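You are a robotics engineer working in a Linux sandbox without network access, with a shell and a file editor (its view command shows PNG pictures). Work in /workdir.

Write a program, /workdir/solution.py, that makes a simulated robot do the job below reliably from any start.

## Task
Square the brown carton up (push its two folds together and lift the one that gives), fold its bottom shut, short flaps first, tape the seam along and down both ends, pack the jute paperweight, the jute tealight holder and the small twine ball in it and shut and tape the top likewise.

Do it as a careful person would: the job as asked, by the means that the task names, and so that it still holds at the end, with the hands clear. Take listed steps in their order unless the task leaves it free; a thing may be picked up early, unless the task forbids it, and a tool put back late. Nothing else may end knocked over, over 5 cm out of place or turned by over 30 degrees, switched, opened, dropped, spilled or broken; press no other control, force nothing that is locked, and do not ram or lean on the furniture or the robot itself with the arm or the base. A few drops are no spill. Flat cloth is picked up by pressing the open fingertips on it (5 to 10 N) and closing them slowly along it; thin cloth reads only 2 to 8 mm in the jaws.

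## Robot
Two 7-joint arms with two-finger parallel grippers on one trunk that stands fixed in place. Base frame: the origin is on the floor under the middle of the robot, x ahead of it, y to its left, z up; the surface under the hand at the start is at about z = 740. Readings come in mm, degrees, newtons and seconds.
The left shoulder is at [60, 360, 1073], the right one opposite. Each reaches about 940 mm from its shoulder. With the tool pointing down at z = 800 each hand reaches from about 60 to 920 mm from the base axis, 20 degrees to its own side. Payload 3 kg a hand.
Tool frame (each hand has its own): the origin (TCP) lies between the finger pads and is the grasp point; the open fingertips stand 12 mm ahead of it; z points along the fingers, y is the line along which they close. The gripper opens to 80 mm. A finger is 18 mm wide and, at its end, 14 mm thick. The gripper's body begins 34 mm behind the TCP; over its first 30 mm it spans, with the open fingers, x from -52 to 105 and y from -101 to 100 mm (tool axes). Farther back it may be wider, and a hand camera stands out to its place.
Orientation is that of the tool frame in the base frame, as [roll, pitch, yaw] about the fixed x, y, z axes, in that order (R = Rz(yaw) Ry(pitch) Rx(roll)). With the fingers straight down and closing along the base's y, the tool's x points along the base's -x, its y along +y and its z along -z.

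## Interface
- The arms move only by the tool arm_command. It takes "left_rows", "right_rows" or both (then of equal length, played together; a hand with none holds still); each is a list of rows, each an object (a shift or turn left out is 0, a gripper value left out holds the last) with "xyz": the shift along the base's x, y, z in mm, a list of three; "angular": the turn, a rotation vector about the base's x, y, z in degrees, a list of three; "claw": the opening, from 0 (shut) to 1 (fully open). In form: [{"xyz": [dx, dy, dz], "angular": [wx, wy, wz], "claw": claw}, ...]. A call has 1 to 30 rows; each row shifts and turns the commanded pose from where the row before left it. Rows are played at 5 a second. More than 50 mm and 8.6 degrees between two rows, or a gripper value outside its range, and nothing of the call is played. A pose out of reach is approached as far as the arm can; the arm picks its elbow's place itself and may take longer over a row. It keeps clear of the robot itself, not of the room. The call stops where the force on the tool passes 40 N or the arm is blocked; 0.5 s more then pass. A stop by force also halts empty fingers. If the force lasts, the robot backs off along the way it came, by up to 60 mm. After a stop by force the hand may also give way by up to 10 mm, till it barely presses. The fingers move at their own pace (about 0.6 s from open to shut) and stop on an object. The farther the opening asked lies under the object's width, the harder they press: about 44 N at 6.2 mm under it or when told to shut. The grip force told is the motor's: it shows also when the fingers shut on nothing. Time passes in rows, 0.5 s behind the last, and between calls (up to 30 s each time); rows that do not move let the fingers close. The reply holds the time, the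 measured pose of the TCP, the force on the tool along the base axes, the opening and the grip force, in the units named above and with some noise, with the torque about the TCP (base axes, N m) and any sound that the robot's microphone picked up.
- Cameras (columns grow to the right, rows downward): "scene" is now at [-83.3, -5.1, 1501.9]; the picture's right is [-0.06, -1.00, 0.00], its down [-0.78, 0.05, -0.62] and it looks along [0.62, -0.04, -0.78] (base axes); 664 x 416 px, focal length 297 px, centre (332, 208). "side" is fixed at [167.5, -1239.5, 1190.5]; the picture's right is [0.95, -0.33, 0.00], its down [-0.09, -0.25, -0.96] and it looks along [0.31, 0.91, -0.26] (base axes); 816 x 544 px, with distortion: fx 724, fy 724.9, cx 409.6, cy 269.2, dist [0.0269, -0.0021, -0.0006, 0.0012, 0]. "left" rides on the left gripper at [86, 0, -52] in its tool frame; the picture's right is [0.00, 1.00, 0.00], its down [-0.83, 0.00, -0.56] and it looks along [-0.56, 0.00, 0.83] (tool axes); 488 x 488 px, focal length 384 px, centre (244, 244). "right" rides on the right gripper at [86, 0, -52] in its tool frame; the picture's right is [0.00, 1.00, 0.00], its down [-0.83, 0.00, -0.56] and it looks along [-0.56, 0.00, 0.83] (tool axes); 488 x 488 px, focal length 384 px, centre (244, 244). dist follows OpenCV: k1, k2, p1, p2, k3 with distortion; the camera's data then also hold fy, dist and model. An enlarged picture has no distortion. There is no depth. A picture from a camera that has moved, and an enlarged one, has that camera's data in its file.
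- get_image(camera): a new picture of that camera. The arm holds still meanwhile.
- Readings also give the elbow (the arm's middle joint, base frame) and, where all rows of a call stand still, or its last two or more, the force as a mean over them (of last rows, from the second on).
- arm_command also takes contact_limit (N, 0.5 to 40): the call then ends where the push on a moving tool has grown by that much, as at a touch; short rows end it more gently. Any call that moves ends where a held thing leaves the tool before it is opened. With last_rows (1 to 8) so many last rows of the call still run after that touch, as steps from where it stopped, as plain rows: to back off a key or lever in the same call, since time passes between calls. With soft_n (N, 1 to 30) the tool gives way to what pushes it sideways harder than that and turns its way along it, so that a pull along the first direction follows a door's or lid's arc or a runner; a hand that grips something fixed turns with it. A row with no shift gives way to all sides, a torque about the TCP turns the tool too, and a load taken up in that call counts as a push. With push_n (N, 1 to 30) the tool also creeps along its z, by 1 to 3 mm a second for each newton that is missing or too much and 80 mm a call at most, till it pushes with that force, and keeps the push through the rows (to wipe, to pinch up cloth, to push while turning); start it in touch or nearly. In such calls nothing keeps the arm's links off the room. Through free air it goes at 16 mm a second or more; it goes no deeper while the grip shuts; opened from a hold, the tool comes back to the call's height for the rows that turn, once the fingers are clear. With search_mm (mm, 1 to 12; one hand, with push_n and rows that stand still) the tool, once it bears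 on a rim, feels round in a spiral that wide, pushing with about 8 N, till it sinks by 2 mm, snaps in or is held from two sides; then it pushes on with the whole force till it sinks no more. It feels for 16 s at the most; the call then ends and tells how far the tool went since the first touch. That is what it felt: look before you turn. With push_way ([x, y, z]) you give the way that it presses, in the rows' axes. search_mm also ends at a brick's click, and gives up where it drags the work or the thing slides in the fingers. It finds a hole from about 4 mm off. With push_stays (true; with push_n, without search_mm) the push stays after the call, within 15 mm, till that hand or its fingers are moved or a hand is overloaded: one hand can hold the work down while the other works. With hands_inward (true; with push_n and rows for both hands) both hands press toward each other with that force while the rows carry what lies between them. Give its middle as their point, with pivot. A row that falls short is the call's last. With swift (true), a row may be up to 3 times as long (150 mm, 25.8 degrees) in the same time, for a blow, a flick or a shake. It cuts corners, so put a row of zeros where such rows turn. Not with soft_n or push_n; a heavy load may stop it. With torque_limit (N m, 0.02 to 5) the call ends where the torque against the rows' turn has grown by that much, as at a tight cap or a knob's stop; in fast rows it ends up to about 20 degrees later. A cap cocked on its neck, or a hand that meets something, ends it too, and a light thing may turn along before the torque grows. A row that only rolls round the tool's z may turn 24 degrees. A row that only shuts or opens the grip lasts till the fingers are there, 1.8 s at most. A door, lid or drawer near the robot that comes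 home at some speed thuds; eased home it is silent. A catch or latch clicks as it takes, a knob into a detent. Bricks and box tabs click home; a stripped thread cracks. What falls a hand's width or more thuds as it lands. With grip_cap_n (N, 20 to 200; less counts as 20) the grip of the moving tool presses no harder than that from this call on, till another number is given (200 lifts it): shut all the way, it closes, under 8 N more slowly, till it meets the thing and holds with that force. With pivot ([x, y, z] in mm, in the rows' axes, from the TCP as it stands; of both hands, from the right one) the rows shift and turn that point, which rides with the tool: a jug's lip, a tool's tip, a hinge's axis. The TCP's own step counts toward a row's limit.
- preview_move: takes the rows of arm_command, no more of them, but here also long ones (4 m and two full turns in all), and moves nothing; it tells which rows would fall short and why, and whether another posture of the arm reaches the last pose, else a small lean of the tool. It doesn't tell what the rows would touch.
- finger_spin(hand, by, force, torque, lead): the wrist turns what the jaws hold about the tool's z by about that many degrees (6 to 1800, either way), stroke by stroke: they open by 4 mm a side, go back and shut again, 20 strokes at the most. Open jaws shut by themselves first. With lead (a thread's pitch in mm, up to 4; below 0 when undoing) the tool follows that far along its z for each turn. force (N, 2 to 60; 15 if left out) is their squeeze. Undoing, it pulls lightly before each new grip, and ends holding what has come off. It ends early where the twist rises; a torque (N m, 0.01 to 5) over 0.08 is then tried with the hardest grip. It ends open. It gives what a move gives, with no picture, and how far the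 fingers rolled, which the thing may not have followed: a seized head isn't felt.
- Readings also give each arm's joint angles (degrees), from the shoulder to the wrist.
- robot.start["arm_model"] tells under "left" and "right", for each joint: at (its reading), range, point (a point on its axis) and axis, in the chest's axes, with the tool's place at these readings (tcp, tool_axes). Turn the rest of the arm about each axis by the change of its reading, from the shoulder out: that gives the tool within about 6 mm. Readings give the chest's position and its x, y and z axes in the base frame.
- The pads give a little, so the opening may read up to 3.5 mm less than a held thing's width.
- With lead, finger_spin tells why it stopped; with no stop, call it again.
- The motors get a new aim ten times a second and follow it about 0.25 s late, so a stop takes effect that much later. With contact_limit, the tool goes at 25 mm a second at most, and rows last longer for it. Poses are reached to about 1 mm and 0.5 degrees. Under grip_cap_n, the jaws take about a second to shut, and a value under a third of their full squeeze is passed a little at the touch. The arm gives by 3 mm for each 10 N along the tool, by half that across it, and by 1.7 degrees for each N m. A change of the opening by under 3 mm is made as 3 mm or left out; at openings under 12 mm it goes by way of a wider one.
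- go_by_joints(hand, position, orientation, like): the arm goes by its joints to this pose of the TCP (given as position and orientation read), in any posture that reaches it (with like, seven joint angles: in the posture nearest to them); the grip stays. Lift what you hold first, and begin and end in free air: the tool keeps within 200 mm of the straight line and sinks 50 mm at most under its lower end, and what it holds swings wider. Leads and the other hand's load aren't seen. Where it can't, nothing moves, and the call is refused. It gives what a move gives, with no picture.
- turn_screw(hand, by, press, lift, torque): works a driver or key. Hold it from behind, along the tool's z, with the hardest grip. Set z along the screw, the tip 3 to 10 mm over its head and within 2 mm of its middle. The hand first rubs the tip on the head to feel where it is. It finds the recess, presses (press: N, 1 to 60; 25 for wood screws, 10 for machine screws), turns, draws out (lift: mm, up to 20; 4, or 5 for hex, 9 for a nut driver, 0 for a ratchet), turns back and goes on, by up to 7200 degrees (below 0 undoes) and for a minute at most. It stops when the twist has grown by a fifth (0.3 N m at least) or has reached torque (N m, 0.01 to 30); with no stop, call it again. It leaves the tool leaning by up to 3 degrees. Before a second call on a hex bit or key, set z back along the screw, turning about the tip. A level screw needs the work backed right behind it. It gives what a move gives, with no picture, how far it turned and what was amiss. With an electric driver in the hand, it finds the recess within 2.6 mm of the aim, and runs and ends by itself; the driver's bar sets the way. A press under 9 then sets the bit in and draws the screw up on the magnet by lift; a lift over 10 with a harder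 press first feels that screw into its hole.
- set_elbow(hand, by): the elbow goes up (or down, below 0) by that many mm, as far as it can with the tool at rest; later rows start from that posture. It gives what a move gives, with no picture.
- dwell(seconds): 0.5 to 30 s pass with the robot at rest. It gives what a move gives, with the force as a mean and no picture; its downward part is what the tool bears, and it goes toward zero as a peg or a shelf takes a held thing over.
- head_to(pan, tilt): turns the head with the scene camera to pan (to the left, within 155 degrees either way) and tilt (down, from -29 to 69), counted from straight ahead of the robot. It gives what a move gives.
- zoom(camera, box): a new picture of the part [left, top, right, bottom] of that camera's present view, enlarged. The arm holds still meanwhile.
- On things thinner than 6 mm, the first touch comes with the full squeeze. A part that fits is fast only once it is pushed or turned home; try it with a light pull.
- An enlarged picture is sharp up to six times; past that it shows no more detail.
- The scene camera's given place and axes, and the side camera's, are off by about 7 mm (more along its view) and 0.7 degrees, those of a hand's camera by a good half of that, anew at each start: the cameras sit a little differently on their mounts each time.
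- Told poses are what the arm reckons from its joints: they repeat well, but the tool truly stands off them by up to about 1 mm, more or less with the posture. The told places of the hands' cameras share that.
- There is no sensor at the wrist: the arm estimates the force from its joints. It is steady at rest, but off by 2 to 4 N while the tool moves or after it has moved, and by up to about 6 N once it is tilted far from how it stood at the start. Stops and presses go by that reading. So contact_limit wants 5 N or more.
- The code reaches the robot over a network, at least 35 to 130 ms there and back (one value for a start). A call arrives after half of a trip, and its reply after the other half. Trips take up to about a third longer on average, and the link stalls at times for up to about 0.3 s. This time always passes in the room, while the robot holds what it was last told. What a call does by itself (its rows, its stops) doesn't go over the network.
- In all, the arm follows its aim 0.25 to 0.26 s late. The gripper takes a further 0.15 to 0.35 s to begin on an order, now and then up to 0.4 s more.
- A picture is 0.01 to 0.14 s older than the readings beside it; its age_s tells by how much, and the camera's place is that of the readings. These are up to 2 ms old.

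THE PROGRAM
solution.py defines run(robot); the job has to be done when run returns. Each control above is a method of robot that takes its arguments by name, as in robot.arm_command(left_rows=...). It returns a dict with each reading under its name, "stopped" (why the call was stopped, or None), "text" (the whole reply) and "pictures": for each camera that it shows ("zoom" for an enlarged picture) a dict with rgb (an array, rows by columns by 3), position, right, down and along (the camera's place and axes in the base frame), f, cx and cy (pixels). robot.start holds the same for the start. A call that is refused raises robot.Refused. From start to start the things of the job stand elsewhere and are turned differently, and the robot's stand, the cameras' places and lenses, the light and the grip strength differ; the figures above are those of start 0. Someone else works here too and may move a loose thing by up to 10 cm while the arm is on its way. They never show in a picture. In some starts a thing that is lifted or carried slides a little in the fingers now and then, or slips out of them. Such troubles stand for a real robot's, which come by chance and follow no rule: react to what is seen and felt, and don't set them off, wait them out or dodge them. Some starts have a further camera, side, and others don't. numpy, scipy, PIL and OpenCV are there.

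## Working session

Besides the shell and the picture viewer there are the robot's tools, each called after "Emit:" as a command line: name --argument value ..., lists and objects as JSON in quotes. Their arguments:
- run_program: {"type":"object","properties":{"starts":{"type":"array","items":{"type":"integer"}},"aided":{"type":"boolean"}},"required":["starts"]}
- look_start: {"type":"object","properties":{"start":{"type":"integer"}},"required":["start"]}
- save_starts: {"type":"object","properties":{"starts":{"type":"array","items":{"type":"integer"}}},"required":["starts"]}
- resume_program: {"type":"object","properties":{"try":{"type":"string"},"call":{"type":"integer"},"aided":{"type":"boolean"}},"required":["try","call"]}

Start 0 reads:
t: 0.0
left_position: [497.0, 212.7, 1064.4]
left_orientation: [180.0, 0.0, -179.9]
left_force: [0.0, 0.0, 0.0]
left_wrist_torque: [0.0, 0.0, 0.0]
left_gripper_width: 80.0
left_gripper_force: 0.0
left_joint angles: [10.3, -14.4, 8.0, 135.4, 2.3, 58.9, 16.9]
left_elbow: [58.0, 349.0, 1399.0]
right_position: [509.2, -275.1, 1047.4]
right_orientation: [180.0, 0.0, -179.9]
right_force: [0.0, 0.0, 0.0]
right_wrist_torque: [0.0, 0.0, 0.0]
right_gripper_width: 80.0
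right_gripper_force: 0.1
right_joint angles: [6.1, -14.0, 4.4, 137.7, 1.3, 56.2, 9.7]
right_elbow: [63.0, -352.9, 1399.9]
chest position: [0.0, -0.1, 1073.0]
chest axes: [[1.0, 0.0004, 0.0], [-0.0004, 1.0, 0.0], [0.0, 0.0, 1.0]]
head pan, tilt: [-3.6, 51.4]
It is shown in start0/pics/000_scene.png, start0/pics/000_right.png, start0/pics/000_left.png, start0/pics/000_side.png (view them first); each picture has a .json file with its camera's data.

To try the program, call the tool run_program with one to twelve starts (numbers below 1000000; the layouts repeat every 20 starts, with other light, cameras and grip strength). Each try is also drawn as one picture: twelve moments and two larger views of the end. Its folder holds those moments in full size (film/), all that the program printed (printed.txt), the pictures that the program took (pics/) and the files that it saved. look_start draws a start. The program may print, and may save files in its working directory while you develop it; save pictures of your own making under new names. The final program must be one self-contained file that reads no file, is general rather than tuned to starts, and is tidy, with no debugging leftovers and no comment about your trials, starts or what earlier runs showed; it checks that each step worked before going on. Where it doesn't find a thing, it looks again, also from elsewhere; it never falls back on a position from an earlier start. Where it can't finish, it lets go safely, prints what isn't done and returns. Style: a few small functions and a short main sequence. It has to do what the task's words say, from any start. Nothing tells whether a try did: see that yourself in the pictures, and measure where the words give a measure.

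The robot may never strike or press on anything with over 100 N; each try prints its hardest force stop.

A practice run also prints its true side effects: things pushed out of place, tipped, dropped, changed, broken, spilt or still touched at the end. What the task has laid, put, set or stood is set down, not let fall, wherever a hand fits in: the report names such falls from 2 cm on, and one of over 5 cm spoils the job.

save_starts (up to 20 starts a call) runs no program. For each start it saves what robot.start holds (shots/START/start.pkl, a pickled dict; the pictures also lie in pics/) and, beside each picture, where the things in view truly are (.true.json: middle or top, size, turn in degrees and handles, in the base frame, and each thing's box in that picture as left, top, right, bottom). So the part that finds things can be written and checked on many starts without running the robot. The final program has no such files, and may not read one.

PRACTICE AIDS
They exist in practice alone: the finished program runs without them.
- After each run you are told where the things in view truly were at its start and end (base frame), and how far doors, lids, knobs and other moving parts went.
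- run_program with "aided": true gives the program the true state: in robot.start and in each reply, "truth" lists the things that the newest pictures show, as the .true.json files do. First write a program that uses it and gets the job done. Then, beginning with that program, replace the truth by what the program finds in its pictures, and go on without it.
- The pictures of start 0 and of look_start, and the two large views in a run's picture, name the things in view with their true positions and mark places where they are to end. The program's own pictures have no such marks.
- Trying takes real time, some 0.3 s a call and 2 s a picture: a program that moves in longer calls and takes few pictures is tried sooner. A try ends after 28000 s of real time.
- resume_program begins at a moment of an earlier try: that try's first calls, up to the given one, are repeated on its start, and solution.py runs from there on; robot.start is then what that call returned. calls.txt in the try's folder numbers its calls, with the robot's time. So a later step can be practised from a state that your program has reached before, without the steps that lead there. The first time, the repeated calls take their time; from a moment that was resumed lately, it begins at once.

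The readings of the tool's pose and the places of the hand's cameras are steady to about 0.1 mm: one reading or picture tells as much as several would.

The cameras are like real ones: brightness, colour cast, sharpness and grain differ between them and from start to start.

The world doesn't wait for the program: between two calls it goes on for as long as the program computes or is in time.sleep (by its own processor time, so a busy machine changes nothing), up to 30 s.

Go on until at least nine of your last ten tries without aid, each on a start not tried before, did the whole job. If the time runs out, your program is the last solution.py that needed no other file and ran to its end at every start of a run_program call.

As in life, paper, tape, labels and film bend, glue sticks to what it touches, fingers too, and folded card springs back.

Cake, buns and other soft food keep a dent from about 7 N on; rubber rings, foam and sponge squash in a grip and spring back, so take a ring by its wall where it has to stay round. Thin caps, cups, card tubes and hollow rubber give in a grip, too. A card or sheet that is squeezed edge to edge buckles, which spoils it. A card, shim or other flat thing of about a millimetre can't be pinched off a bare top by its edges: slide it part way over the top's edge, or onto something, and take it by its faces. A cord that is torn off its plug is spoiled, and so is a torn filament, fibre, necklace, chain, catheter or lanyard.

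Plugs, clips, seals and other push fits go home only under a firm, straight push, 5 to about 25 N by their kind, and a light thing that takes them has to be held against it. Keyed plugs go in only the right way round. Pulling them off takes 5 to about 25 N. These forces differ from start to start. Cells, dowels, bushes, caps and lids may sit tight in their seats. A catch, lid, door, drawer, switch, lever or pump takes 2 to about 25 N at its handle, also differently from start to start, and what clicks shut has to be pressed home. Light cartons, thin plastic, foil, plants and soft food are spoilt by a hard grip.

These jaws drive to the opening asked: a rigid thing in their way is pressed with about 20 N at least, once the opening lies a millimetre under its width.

```bash
cd /workdir; ls -laR . | head -100; nproc; free -g; python3 --version; pip list 2>/dev/null | head -80
```

```text
.:
total 16
drwxr-xr-x  4 agent agent 4096 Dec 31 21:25 .
drwxr-xr-x 22 root  root  4096 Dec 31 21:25 ..
drwxr-xr-x  2 agent agent 4096 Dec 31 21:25 pics
drwxr-xr-x  3 agent agent 4096 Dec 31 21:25 start0

./pics:
total 8
drwxr-xr-x 2 agent agent 4096 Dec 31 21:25 .
drwxr-xr-x 4 agent agent 4096 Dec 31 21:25 ..

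./start0:
total 12
drwxr-xr-x 3 agent agent 4096 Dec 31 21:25 .
drwxr-xr-x 4 agent agent 4096 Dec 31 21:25 ..
drwxr-xr-x 2 agent agent 4096 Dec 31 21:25 pics

./start0/pics:
total 1600
drwxr-xr-x 2 agent agent   4096 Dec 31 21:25 .
drwxr-xr-x 3 agent agent   4096 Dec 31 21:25 ..
-rw-r--r-- 1 agent agent    192 Jan  1  1970 000_left.json
-rw-r--r-- 1 agent agent 338522 Jan  1  1970 000_left.png
-rw-r--r-- 1 agent agent    194 Jan  1  1970 000_right.json
-rw-r--r-- 1 agent agent 309543 Jan  1  1970 000_right.png
-rw-r--r-- 1 agent agent    196 Jan  1  1970 000_scene.json
-rw-r--r-- 1 agent agent 371902 Jan  1  1970 000_scene.png
-rw-r--r-- 1 agent agent    275 Jan  1  1970 000_side.json
-rw-r--r-- 1 agent agent 586296 Jan  1  1970 000_side.png
2
               total        used        free      shared  buff/cache   available
Mem:               3           0           3           0           0           3
Swap:              0           0           0
Python 3.13.15
```

View /workdir/start0/pics/000_scene.png

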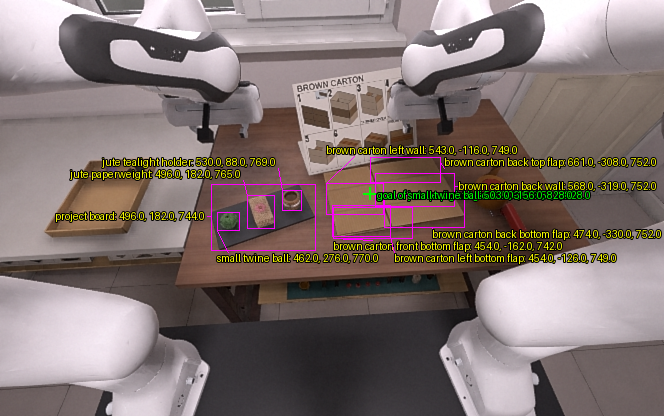

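View /workdir/start0/pics/000_side.png

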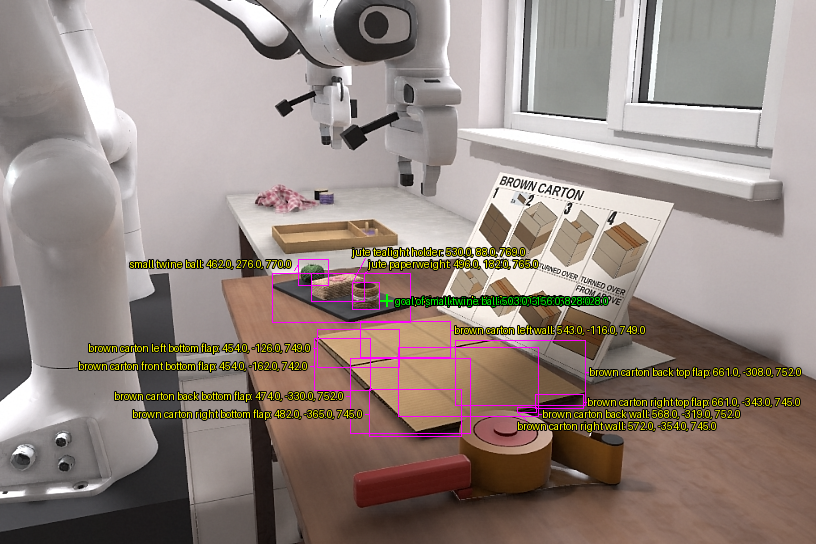

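View /workdir/start0/pics/000_left.png

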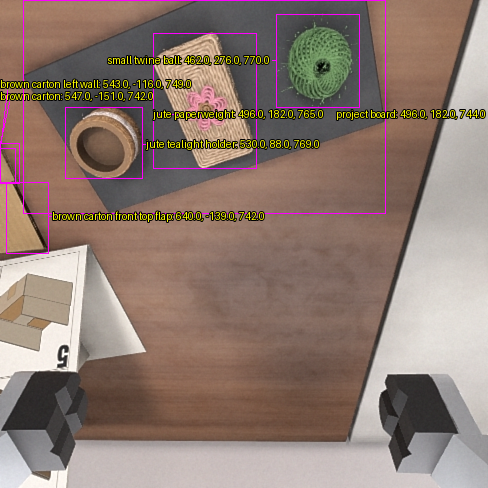

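View /workdir/start0/pics/000_right.png

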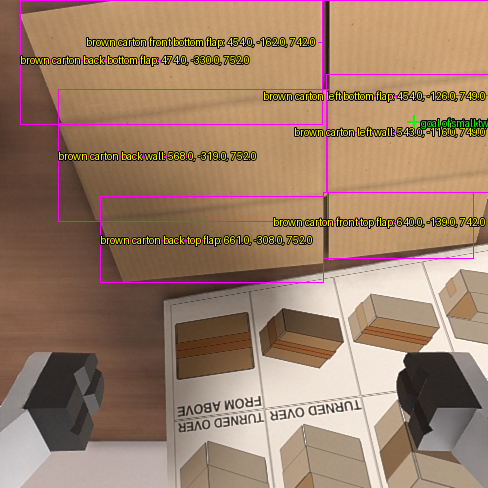

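Emit:
save_starts --starts '[0,1,2,3,4,5,6,7,8,9,10,11,12,13,14,15,16,17,18,19]'

```text
shots/0: start.pkl, pics/000_scene.true.json, pics/000_right.true.json, pics/000_left.true.json, pics/000_side.true.json
shots/1: start.pkl, pics/000_scene.true.json, pics/000_right.true.json, pics/000_left.true.json, pics/000_side.true.json
shots/2: start.pkl, pics/000_scene.true.json, pics/000_right.true.json, pics/000_left.true.json, pics/000_side.true.json
shots/3: start.pkl, pics/000_scene.true.json, pics/000_right.true.json, pics/000_left.true.json, pics/000_side.true.json
shots/4: start.pkl, pics/000_scene.true.json, pics/000_right.true.json, pics/000_left.true.json, pics/000_side.true.json
shots/5: start.pkl, pics/000_scene.true.json, pics/000_right.true.json, pics/000_left.true.json, pics/000_side.true.json
shots/6: start.pkl, pics/000_scene.true.json, pics/000_right.true.json, pics/000_left.true.json, pics/000_side.true.json
shots/7: start.pkl, pics/000_scene.true.json, pics/000_right.true.json, pics/000_left.true.json, pics/000_side.true.json
shots/8: start.pkl, pics/000_scene.true.json, pics/000_right.true.json, pics/000_left.true.json, pics/000_side.true.json
shots/9: start.pkl, pics/000_scene.true.json, pics/000_right.true.json, pics/000_left.true.json, pics/000_side.true.json
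shots/10: start.pkl, pics/000_scene.true.json, pics/000_right.true.json, pics/000_left.true.json, pics/000_side.true.json
shots/11: start.pkl, pics/000_scene.true.json, pics/000_right.true.json, pics/000_left.true.json, pics/000_side.true.json
shots/12: start.pkl, pics/000_scene.true.json, pics/000_right.true.json, pics/000_left.true.json, pics/000_side.true.json
shots/13: start.pkl, pics/000_scene.true.json, pics/000_right.true.json, pics/000_left.true.json, pics/000_side.true.json
shots/14: start.pkl, pics/000_scene.true.json, pics/000_right.true.json, pics/000_left.true.json, pics/000_side.true.json
shots/15: start.pkl, pics/000_scene.true.json, pics/000_right.true.json, pics/000_left.true.json, pics/000_side.true.json
shots/16: start.pkl, pics/000_scene.true.json, pics/000_right.true.json, pics/000_left.true.json, pics/000_side.true.json
shots/17: start.pkl, pics/000_scene.true.json, pics/000_right.true.json, pics/000_left.true.json, pics/000_side.true.json
shots/18: start.pkl, pics/000_scene.true.json, pics/000_right.true.json, pics/000_left.true.json, pics/000_side.true.json
shots/19: start.pkl, pics/000_scene.true.json, pics/000_right.true.json, pics/000_left.true.json, pics/000_side.true.json
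```

```bash
cd /workdir; cat start0/pics/*.json; python3 -c "
import numpy, scipy, cv2, PIL; print(numpy.__version__, scipy.__version__, cv2.__version__, PIL.__version__)"; python3 -c "import matplotlib" ; python3 -c "import mujoco"; ls -la; ls shots/0 shots/0/*
```

```text
{"position": [410.6, 212.6, 1115.2], "right": [-0.002, 1.0, 0.0006], "down": [0.8274, 0.0013, 0.5616], "along": [0.5616, 0.0016, -0.8274], "f": 383.8, "cx": 244.0, "cy": 244.0, "age_s": 0.048}{"position": [422.5, -274.9, 1099.8], "right": [-0.0018, 1.0, 0.0004], "down": [0.8275, 0.0013, 0.5614], "along": [0.5614, 0.0013, -0.8275], "f": 383.8, "cx": 244.0, "cy": 244.0, "age_s": 0.031}{"position": [-83.3, -5.1, 1501.9], "right": [-0.0619, -0.9981, 0.0], "down": [-0.7798, 0.0484, -0.6241], "along": [0.6229, -0.0386, -0.7813], "f": 296.8, "cx": 332.0, "cy": 208.0, "age_s": 0.046}{"position": [167.5, -1239.5, 1190.5], "right": [0.9452, -0.3265, 0.0], "down": [-0.0864, -0.25, -0.9644], "along": [0.3149, 0.9115, -0.2645], "f": 724.0, "cx": 409.6, "cy": 269.2, "fy": 724.9, "dist": [0.0269, -0.0021, -0.0006, 0.0012, 0], "model": "radial", "age_s": 0.064}2.3.5 1.16.1 4.12.0 12.3.0
total 20
drwxr-xr-x  5 agent agent 4096 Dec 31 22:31 .
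drwxr-xr-x 22 root  root  4096 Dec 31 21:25 ..
drwxr-xr-x  2 agent agent 4096 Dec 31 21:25 pics
drwxr-xr-x 22 agent agent 4096 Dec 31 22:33 shots
drwxr-xr-x  3 agent agent 4096 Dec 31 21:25 start0
shots/0/start.pkl

shots/0:
pics
start.pkl

shots/0/pics:
000_left.json
000_left.png
000_left.true.json
000_right.json
000_right.png
000_right.true.json
000_scene.json
000_scene.png
000_scene.true.json
000_side.json
000_side.png
000_side.true.jsonTraceback (most recent call last):
  File "<string>", line 1, in <module>
    import matplotlib
ModuleNotFoundError: No module named 'matplotlib'
```

```bash
cd /workdir; for c in scene side left right; do echo == $c; python3 -c "
import json
d=json.load(open('shots/0/pics/000_$c.true.json'))
for x in (d if isinstance(d,list) else d.items()): print(x)
"; done; python3 -c "
import pickle
d=pickle.load(open('shots/0/start.pkl','rb'))
for k,v in d.items():
    if k=='pictures':
        for c,p in v.items(): print(c,{a:(b.shape if a=='rgb' else b) for a,b in p.items()})
    else: print(k,':',v)
"
```

```text
== scene
('time_s', 0.0)
('things', [{'name': 'brown carton', 'centre': [547.0, -151.0, 742.0], 'size': [240.0, 101.0, 4.0], 'yaw': -83.0, 'tilt': 0, 'foot_top_z': [740.0, 743.0]}, {'name': 'jute paperweight', 'centre': [496.0, 182.0, 765.0], 'size': [100.0, 54.0, 32.0], 'yaw': 20.0, 'tilt': 0, 'foot_top_z': [749.0, 781.0], 'box': [247, 195, 274, 228]}, {'name': 'brown carton inside', 'top': [503.0, -156.0, 828.0], 'size': [228.0, 158.0], 'yaw': -83.0}, {'name': 'jute tealight holder', 'centre': [530.0, 88.0, 769.0], 'size': [55.0, 55.0, 40.0], 'yaw': 20.0, 'tilt': 0, 'foot_top_z': [749.0, 789.0], 'box': [282, 190, 301, 210]}, {'name': 'small twine ball', 'centre': [462.0, 276.0, 770.0], 'size': [54.0, 54.0, 42.0], 'yaw': 20.0, 'tilt':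 0, 'foot_top_z': [749.0, 791.0], 'box': [217, 212, 239, 230]}, {'name': 'brown carton back bottom flap', 'centre': [474.0, -330.0, 752.0], 'handles': [[445.0, -373.0, 752.0]], 'moves': 'turns', 'axis': [0.12, -0.99, 0.0], 'pivot': [517.0, -325.0, 752.0], 'now': 0.0, 'shut_open': [90.0, 0.0], 'box': [384, 195, 464, 227]}, {'name': 'brown carton back wall', 'centre': [568.0, -319.0, 752.0], 'moves': 'turns', 'axis': [-0.99, -0.12, 0.0], 'pivot': [582.0, -438.0, 750.0], 'now': 178.0, 'shut_open': [90.0, 0.0], 'box': [375, 173, 454, 206]}, {'name': 'brown carton right bottom flap', 'centre': [482.0, -365.0, 745.0], 'handles': [[445.0, -342.0, 744.0]], 'moves': 'turns', 'axis': [-0.12, 0.99, -0.03], 'pivot': [525.0, -360.0, 745.0], 'now': -0.0, 'shut_open': [90.0, 0.0]}, {'name': 'brown carton right wall', 'centre': [572.0, -354.0, 745.0], 'moves': 'turns', 'axis': [-0.99, -0.12, 0.0], 'pivot': [562.0, -270.0, 743.0], 'now': 2.0, 'shut_open': [90.0, 0.0]}, {'name': 'project board', 'centre': [496.0, 182.0, 744.0], 'size': [150.0, 300.0, 9.0], 'yaw': 20.0, 'tilt': 0, 'foot_top_z': [740.0, 749.0], 'box': [211, 184, 315, 250]}, {'name': 'brown carton front bottom flap', 'centre': [454.0, -162.0, 742.0], 'handles': [[415.0, -127.0, 742.0]], 'moves': 'turns', 'axis': [-0.12, 0.99, 0.0], 'pivot': [497.0, -157.0, 742.0], 'now': 0.0, 'shut_open': [90.0, 0.0], 'box': [333, 207, 412, 238]}, {'name': 'brown carton back top flap', 'centre': [661.0, -308.0, 752.0], 'handles': [[695.0, -304.0, 752.0]], 'moves': 'turns', 'axis': [-0.12, 0.99, 0.0], 'pivot': [618.0, -313.0, 752.0], 'now': 0.0, 'shut_open': [90.0, 0.0], 'box': [370, 157, 440, 182]}, {'name': 'brown carton left bottom flap', 'centre': [454.0, -126.0, 749.0], 'handles': [[423.0, -158.0, 750.0]], 'moves': 'turns', 'axis': [0.12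, -0.99, 0.03], 'pivot': [497.0, -121.0, 749.0], 'now': 0.0, 'shut_open': [90.0, 0.0], 'box': [332, 205, 390, 236]}, {'name': 'brown carton left wall', 'centre': [543.0, -116.0, 749.0], 'moves': 'turns', 'axis': [-0.99, -0.12, 0.0], 'pivot': [553.0, -200.0, 750.0], 'now': 2.0, 'shut_open': [90.0, 0.0], 'box': [326, 183, 383, 214]}, {'name': 'brown carton right top flap', 'centre': [661.0, -343.0, 745.0], 'handles': [[696.0, -339.0, 745.0]], 'moves': 'turns', 'axis': [0.12, -0.99, 0.03], 'pivot': [618.0, -348.0, 745.0], 'now': -0.0, 'shut_open': [90.0, 0.0]}, {'name': 'brown carton front top flap', 'centre': [640.0, -139.0, 742.0], 'handles': [[675.0, -135.0, 742.0]], 'moves': 'turns', 'axis': [0.12, -0.99, 0.0], 'pivot': [598.0, -144.0, 742.0], 'now': 0.0, 'shut_open': [90.0, 0.0]}])
== side
('time_s', 0.0)
('things', [{'name': 'brown carton', 'centre': [547.0, -151.0, 742.0], 'size': [240.0, 101.0, 4.0], 'yaw': -83.0, 'tilt': 0, 'foot_top_z': [740.0, 743.0]}, {'name': 'jute paperweight', 'centre': [496.0, 182.0, 765.0], 'size': [100.0, 54.0, 32.0], 'yaw': 20.0, 'tilt': 0, 'foot_top_z': [749.0, 781.0], 'box': [311, 273, 364, 301]}, {'name': 'brown carton inside', 'top': [503.0, -156.0, 828.0], 'size': [228.0, 158.0], 'yaw': -83.0}, {'name': 'jute tealight holder', 'centre': [530.0, 88.0, 769.0], 'size': [55.0, 55.0, 40.0], 'yaw': 20.0, 'tilt': 0, 'foot_top_z': [749.0, 789.0], 'box': [352, 282, 379, 309]}, {'name': 'small twine ball', 'centre': [462.0, 276.0, 770.0], 'size': [54.0, 54.0, 42.0], 'yaw': 20.0, 'tilt': 0, 'foot_top_z': [749.0, 791.0], 'box': [298, 259, 328, 285]}, {'name': 'brown carton back bottom flap', 'centre': [474.0, -330.0, 752.0], 'handles': [[445.0, -373.0, 752.0]], 'moves': 'turns', 'axis': [0.12, -0.99, 0.0], 'pivot': [517.0, -325.0, 752.0], 'now':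 0.0, 'shut_open': [90.0, 0.0], 'box': [350, 358, 470, 433]}, {'name': 'brown carton back wall', 'centre': [568.0, -319.0, 752.0], 'moves': 'turns', 'axis': [-0.99, -0.12, 0.0], 'pivot': [582.0, -438.0, 750.0], 'now': 178.0, 'shut_open': [90.0, 0.0], 'box': [398, 347, 538, 416]}, {'name': 'brown carton right bottom flap', 'centre': [482.0, -365.0, 745.0], 'handles': [[445.0, -342.0, 744.0]], 'moves': 'turns', 'axis': [-0.12, 0.99, -0.03], 'pivot': [525.0, -360.0, 745.0], 'now': -0.0, 'shut_open': [90.0, 0.0], 'box': [369, 389, 461, 436]}, {'name': 'brown carton right wall', 'centre': [572.0, -354.0, 745.0], 'moves': 'turns', 'axis': [-0.99, -0.12, 0.0], 'pivot': [562.0, -270.0, 743.0], 'now': 2.0, 'shut_open': [90.0, 0.0], 'box': [517, 407, 536, 412]}, {'name': 'project board', 'centre': [496.0, 182.0, 744.0], 'size': [150.0, 300.0, 9.0], 'yaw': 20.0, 'tilt': 0, 'foot_top_z': [740.0, 749.0], 'box': [272, 273, 410, 322]}, {'name': 'brown carton front bottom flap', 'centre': [454.0, -162.0, 742.0], 'handles': [[415.0, -127.0, 742.0]], 'moves': 'turns', 'axis': [-0.12, 0.99, 0.0], 'pivot': [497.0, -157.0, 742.0], 'now': 0.0, 'shut_open': [90.0, 0.0], 'box': [314, 338, 370, 390]}, {'name': 'brown carton back top flap', 'centre': [661.0, -308.0, 752.0], 'handles': [[695.0, -304.0, 752.0]], 'moves': 'turns', 'axis': [-0.12, 0.99, 0.0], 'pivot': [618.0, -313.0, 752.0], 'now': 0.0, 'shut_open': [90.0, 0.0], 'box': [455, 340, 585, 405]}, {'name': 'brown carton left bottom flap', 'centre': [454.0, -126.0, 749.0], 'handles': [[423.0, -158.0, 750.0]], 'moves': 'turns', 'axis': [0.12, -0.99, 0.03], 'pivot': [497.0, -121.0, 749.0], 'now': 0.0, 'shut_open': [90.0, 0.0], 'box': [317, 329, 399, 367]}, {'name': 'brown carton left wall', 'centre': [543.0, -116.0, 749.0], 'moves': 'turns',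 'axis': [-0.99, -0.12, 0.0], 'pivot': [553.0, -200.0, 750.0], 'now': 2.0, 'shut_open': [90.0, 0.0], 'box': [360, 321, 450, 357]}, {'name': 'brown carton right top flap', 'centre': [661.0, -343.0, 745.0], 'handles': [[696.0, -339.0, 745.0]], 'moves': 'turns', 'axis': [0.12, -0.99, 0.03], 'pivot': [618.0, -348.0, 745.0], 'now': -0.0, 'shut_open': [90.0, 0.0], 'box': [535, 394, 583, 408]}, {'name': 'brown carton front top flap', 'centre': [640.0, -139.0, 742.0], 'handles': [[675.0, -135.0, 742.0]], 'moves': 'turns', 'axis': [0.12, -0.99, 0.0], 'pivot': [598.0, -144.0, 742.0], 'now': 0.0, 'shut_open': [90.0, 0.0]}])
== left
('time_s', 0.0)
('things', [{'name': 'brown carton', 'centre': [547.0, -151.0, 742.0], 'size': [240.0, 101.0, 4.0], 'yaw': -83.0, 'tilt': 0, 'foot_top_z': [740.0, 743.0], 'box': [0, 143, 19, 183]}, {'name': 'jute paperweight', 'centre': [496.0, 182.0, 765.0], 'size': [100.0, 54.0, 32.0], 'yaw': 20.0, 'tilt': 0, 'foot_top_z': [749.0, 781.0], 'box': [153, 33, 256, 168]}, {'name': 'brown carton inside', 'top': [503.0, -156.0, 828.0], 'size': [228.0, 158.0], 'yaw': -83.0}, {'name': 'jute tealight holder', 'centre': [530.0, 88.0, 769.0], 'size': [55.0, 55.0, 40.0], 'yaw': 20.0, 'tilt': 0, 'foot_top_z': [749.0, 789.0], 'box': [65, 107, 142, 178]}, {'name': 'small twine ball', 'centre': [462.0, 276.0, 770.0], 'size': [54.0, 54.0, 42.0], 'yaw': 20.0, 'tilt': 0, 'foot_top_z': [749.0, 791.0], 'box': [276, 14, 359, 107]}, {'name': 'brown carton back bottom flap', 'centre': [474.0, -330.0, 752.0], 'handles': [[445.0, -373.0, 752.0]], 'moves': 'turns', 'axis': [0.12, -0.99, 0.0], 'pivot': [517.0, -325.0, 752.0], 'now': 0.0, 'shut_open': [90.0, 0.0]}, {'name': 'brown carton back wall', 'centre': [568.0, -319.0, 752.0], 'moves': 'turns', 'axis': [-0.99, -0.12, 0.0], 'pivot':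 [582.0, -438.0, 750.0], 'now': 178.0, 'shut_open': [90.0, 0.0]}, {'name': 'brown carton right bottom flap', 'centre': [482.0, -365.0, 745.0], 'handles': [[445.0, -342.0, 744.0]], 'moves': 'turns', 'axis': [-0.12, 0.99, -0.03], 'pivot': [525.0, -360.0, 745.0], 'now': -0.0, 'shut_open': [90.0, 0.0]}, {'name': 'brown carton right wall', 'centre': [572.0, -354.0, 745.0], 'moves': 'turns', 'axis': [-0.99, -0.12, 0.0], 'pivot': [562.0, -270.0, 743.0], 'now': 2.0, 'shut_open': [90.0, 0.0]}, {'name': 'project board', 'centre': [496.0, 182.0, 744.0], 'size': [150.0, 300.0, 9.0], 'yaw': 20.0, 'tilt': 0, 'foot_top_z': [740.0, 749.0], 'box': [23, 0, 385, 213]}, {'name': 'brown carton front bottom flap', 'centre': [454.0, -162.0, 742.0], 'handles': [[415.0, -127.0, 742.0]], 'moves': 'turns', 'axis': [-0.12, 0.99, 0.0], 'pivot': [497.0, -157.0, 742.0], 'now': 0.0, 'shut_open': [90.0, 0.0]}, {'name': 'brown carton back top flap', 'centre': [661.0, -308.0, 752.0], 'handles': [[695.0, -304.0, 752.0]], 'moves': 'turns', 'axis': [-0.12, 0.99, 0.0], 'pivot': [618.0, -313.0, 752.0], 'now': 0.0, 'shut_open': [90.0, 0.0]}, {'name': 'brown carton left bottom flap', 'centre': [454.0, -126.0, 749.0], 'handles': [[423.0, -158.0, 750.0]], 'moves': 'turns', 'axis': [0.12, -0.99, 0.03], 'pivot': [497.0, -121.0, 749.0], 'now': 0.0, 'shut_open': [90.0, 0.0]}, {'name': 'brown carton left wall', 'centre': [543.0, -116.0, 749.0], 'moves': 'turns', 'axis': [-0.99, -0.12, 0.0], 'pivot': [553.0, -200.0, 750.0], 'now': 2.0, 'shut_open': [90.0, 0.0], 'box': [0, 148, 15, 182]}, {'name': 'brown carton right top flap', 'centre': [661.0, -343.0, 745.0], 'handles': [[696.0, -339.0, 745.0]], 'moves': 'turns', 'axis': [0.12, -0.99, 0.03], 'pivot': [618.0, -348.0, 745.0], 'now': -0.0, 'shut_open': [90.0, 0.0]}, {'name':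 'brown carton front top flap', 'centre': [640.0, -139.0, 742.0], 'handles': [[675.0, -135.0, 742.0]], 'moves': 'turns', 'axis': [0.12, -0.99, 0.0], 'pivot': [598.0, -144.0, 742.0], 'now': 0.0, 'shut_open': [90.0, 0.0], 'box': [6, 182, 48, 253]}])
== right
('time_s', 0.0)
('things', [{'name': 'brown carton', 'centre': [547.0, -151.0, 742.0], 'size': [240.0, 101.0, 4.0], 'yaw': -83.0, 'tilt': 0, 'foot_top_z': [740.0, 743.0]}, {'name': 'jute paperweight', 'centre': [496.0, 182.0, 765.0], 'size': [100.0, 54.0, 32.0], 'yaw': 20.0, 'tilt': 0, 'foot_top_z': [749.0, 781.0]}, {'name': 'brown carton inside', 'top': [503.0, -156.0, 828.0], 'size': [228.0, 158.0], 'yaw': -83.0}, {'name': 'jute tealight holder', 'centre': [530.0, 88.0, 769.0], 'size': [55.0, 55.0, 40.0], 'yaw': 20.0, 'tilt': 0, 'foot_top_z': [749.0, 789.0]}, {'name': 'small twine ball', 'centre': [462.0, 276.0, 770.0], 'size': [54.0, 54.0, 42.0], 'yaw': 20.0, 'tilt': 0, 'foot_top_z': [749.0, 791.0]}, {'name': 'brown carton back bottom flap', 'centre': [474.0, -330.0, 752.0], 'handles': [[445.0, -373.0, 752.0]], 'moves': 'turns', 'axis': [0.12, -0.99, 0.0], 'pivot': [517.0, -325.0, 752.0], 'now': 0.0, 'shut_open': [90.0, 0.0], 'box': [20, 0, 322, 124]}, {'name': 'brown carton back wall', 'centre': [568.0, -319.0, 752.0], 'moves': 'turns', 'axis': [-0.99, -0.12, 0.0], 'pivot': [582.0, -438.0, 750.0], 'now': 178.0, 'shut_open': [90.0, 0.0], 'box': [58, 89, 327, 221]}, {'name': 'brown carton right bottom flap', 'centre': [482.0, -365.0, 745.0], 'handles': [[445.0, -342.0, 744.0]], 'moves': 'turns', 'axis': [-0.12, 0.99, -0.03], 'pivot': [525.0, -360.0, 745.0], 'now': -0.0, 'shut_open': [90.0, 0.0]}, {'name': 'brown carton right wall', 'centre': [572.0, -354.0, 745.0], 'moves': 'turns', 'axis': [-0.99, -0.12, 0.0], 'pivot':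 [562.0, -270.0, 743.0], 'now': 2.0, 'shut_open': [90.0, 0.0]}, {'name': 'project board', 'centre': [496.0, 182.0, 744.0], 'size': [150.0, 300.0, 9.0], 'yaw': 20.0, 'tilt': 0, 'foot_top_z': [740.0, 749.0]}, {'name': 'brown carton front bottom flap', 'centre': [454.0, -162.0, 742.0], 'handles': [[415.0, -127.0, 742.0]], 'moves': 'turns', 'axis': [-0.12, 0.99, 0.0], 'pivot': [497.0, -157.0, 742.0], 'now': 0.0, 'shut_open': [90.0, 0.0], 'box': [322, 0, 329, 89]}, {'name': 'brown carton back top flap', 'centre': [661.0, -308.0, 752.0], 'handles': [[695.0, -304.0, 752.0]], 'moves': 'turns', 'axis': [-0.12, 0.99, 0.0], 'pivot': [618.0, -313.0, 752.0], 'now': 0.0, 'shut_open': [90.0, 0.0], 'box': [100, 196, 323, 282]}, {'name': 'brown carton left bottom flap', 'centre': [454.0, -126.0, 749.0], 'handles': [[423.0, -158.0, 750.0]], 'moves': 'turns', 'axis': [0.12, -0.99, 0.03], 'pivot': [497.0, -121.0, 749.0], 'now': 0.0, 'shut_open': [90.0, 0.0], 'box': [329, 0, 488, 95]}, {'name': 'brown carton left wall', 'centre': [543.0, -116.0, 749.0], 'moves': 'turns', 'axis': [-0.99, -0.12, 0.0], 'pivot': [553.0, -200.0, 750.0], 'now': 2.0, 'shut_open': [90.0, 0.0], 'box': [326, 74, 488, 192]}, {'name': 'brown carton right top flap', 'centre': [661.0, -343.0, 745.0], 'handles': [[696.0, -339.0, 745.0]], 'moves': 'turns', 'axis': [0.12, -0.99, 0.03], 'pivot': [618.0, -348.0, 745.0], 'now': -0.0, 'shut_open': [90.0, 0.0]}, {'name': 'brown carton front top flap', 'centre': [640.0, -139.0, 742.0], 'handles': [[675.0, -135.0, 742.0]], 'moves': 'turns', 'axis': [0.12, -0.99, 0.0], 'pivot': [598.0, -144.0, 742.0], 'now': 0.0, 'shut_open': [90.0, 0.0], 'box': [323, 192, 473, 258]}])
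stopped : None
text : t: 0.0
left_position: [497.0, 212.7, 1064.4]
left_orientation: [180.0, 0.0, -179.9]
left_force: [0.0, 0.0, 0.0]
left_wrist_torque: [0.0, 0.0, 0.0]
left_gripper_width: 80.0
left_gripper_force: 0.0
left_joint angles: [10.3, -14.4, 8.0, 135.4, 2.3, 58.9, 16.9]
left_elbow: [58.0, 349.0, 1399.0]
right_position: [509.2, -275.1, 1047.4]
right_orientation: [180.0, 0.0, -179.9]
right_force: [0.0, 0.0, 0.0]
right_wrist_torque: [0.0, 0.0, 0.0]
right_gripper_width: 80.0
right_gripper_force: 0.1
right_joint angles: [6.1, -14.0, 4.4, 137.7, 1.3, 56.2, 9.7]
right_elbow: [63.0, -352.9, 1399.9]
chest position: [0.0, -0.1, 1073.0]
chest axes: [[1.0, 0.0004, 0.0], [-0.0004, 1.0, 0.0], [0.0, 0.0, 1.0]]
head pan, tilt: [-3.6, 51.4]
t : 0.0
left_position : [497.0, 212.7, 1064.4]
left_orientation : [180.0, 0.0, -179.9]
left_force : [0.0, 0.0, 0.0]
left_wrist_torque : [0.0, 0.0, 0.0]
left_gripper_width : 80.0
left_gripper_force : 0.0
left_joint angles : [10.3, -14.4, 8.0, 135.4, 2.3, 58.9, 16.9]
left_elbow : [58.0, 349.0, 1399.0]
right_position : [509.2, -275.1, 1047.4]
right_orientation : [180.0, 0.0, -179.9]
right_force : [0.0, 0.0, 0.0]
right_wrist_torque : [0.0, 0.0, 0.0]
right_gripper_width : 80.0
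right_gripper_force : 0.1
right_joint angles : [6.1, -14.0, 4.4, 137.7, 1.3, 56.2, 9.7]
right_elbow : [63.0, -352.9, 1399.9]
chest position : [0.0, -0.1, 1073.0]
chest axes : [[1.0, 0.0004, 0.0], [-0.0004, 1.0, 0.0], [0.0, 0.0, 1.0]]
head pan, tilt : [-3.6, 51.4]
scene {'position': array([ -83.3,   -5.1, 1501.9]), 'right': array([-0.0619, -0.9981,  0.    ]), 'down': array([-0.7798,  0.0484, -0.6241]), 'along': array([ 0.6229, -0.0386, -0.7813]), 'f': 296.8, 'cx': 332.0, 'cy': 208.0, 'age_s': 0.046, 'rgb': (416, 664, 3)}
right {'position': array([ 422.5, -274.9, 1099.8]), 'right': array([-1.8e-03,  1.0e+00,  4.0e-04]), 'down': array([0.8275, 0.0013, 0.5614]), 'along': array([ 0.5614,  0.0013, -0.8275]), 'f': 383.8, 'cx': 244.0, 'cy': 244.0, 'age_s': 0.031, 'rgb': (488, 488, 3)}
left {'position': array([ 410.6,  212.6, 1115.2]), 'right': array([-2.e-03,  1.e+00,  6.e-04]), 'down': array([0.8274, 0.0013, 0.5616]), 'along': array([ 0.5616,  0.0016, -0.8274]), 'f': 383.8, 'cx': 244.0, 'cy': 244.0, 'age_s': 0.048, 'rgb': (488, 488, 3)}
side {'position': array([  167.5, -1239.5,  1190.5]), 'right': array([ 0.9452, -0.3265,  0.    ]), 'down': array([-0.0864, -0.25  , -0.9644]), 'along': array([ 0.3149,  0.9115, -0.2645]), 'f': 724.0, 'cx': 409.6, 'cy': 269.2, 'fy': 724.9, 'dist': array([ 0.0269, -0.0021, -0.0006,  0.0012,  0.    ]), 'model': 'radial', 'age_s': 0.064, 'rgb': (544, 816, 3)}
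arm_model : {'left': {'at': [10.27, -14.38, 7.98, 135.4, 2.32, 58.88, 16.87], 'range': [[-164.0, 164.0], [-99.0, 99.0], [-164.0, 164.0], [6.0, 174.0], [-164.0, 164.0], [-33.0, 179.0], [-209.0, 119.0]], 'point': [[60.0, 360.0, 0.0], [60.0, 360.0, 0.0], [-17.2, 374.0, 306.1], [58.6, 348.6, 326.4], [413.1, 238.0, 198.4], [413.1, 238.0, 198.4], [497.3, 212.5, 91.4]], 'axis': [[0.0, 0.0, -1.0], [0.1784, 0.984, 0.0], [0.2443, -0.0443, -0.9687], [0.309, 0.9504, 0.0345], [-0.8194, 0.2476, 0.517], [0.2892, 0.9573, -0.0002], [0.0003, 0.0002, 1.0]], 'slides': [False, False, False, False, False, False, False], 'tcp': [497.3, 212.5, -8.6], 'tool_axes': [[-1.0, -0.001, 0.0003], [-0.001, 1.0, -0.0002], [-0.0003, -0.0002, -1.0]]}, 'right': {'at': [6.13, -13.97, 4.4, 137.73, 1.28, 56.23, 9.65], 'range': [[-164.0, 164.0], [-99.0, 99.0], [-164.0, 164.0], [6.0, 174.0], [-164.0, 164.0], [-33.0, 179.0], [-209.0, 119.0]], 'point': [[60.0, -360.0, 0.0], [60.0, -360.0, 0.0], [-15.8, -368.1, 306.7], [62.9, -353.3, 326.5], [422.3, -290.0, 181.5], [422.3, -290.0, 181.5], [509.0, -275.2, 74.4]], 'axis': [[0.0, 0.0, 1.0], [-0.1069, 0.9943, 0.0], [-0.24, -0.0258, 0.9704], [-0.1806, 0.9834, -0.0185], [0.8192, 0.14, -0.5562], [-0.1685, 0.9857, 0.0], [-0.0005, -0.0001, -1.0]], 'slides': [False, False, False, False, False, False, False], 'tcp': [509.0, -275.2, -25.6], 'tool_axes': [[-1.0, -0.0008, 0.0005], [-0.0008, 1.0, -0.0001], [-0.0005, -0.0001, -1.0]]}}
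```

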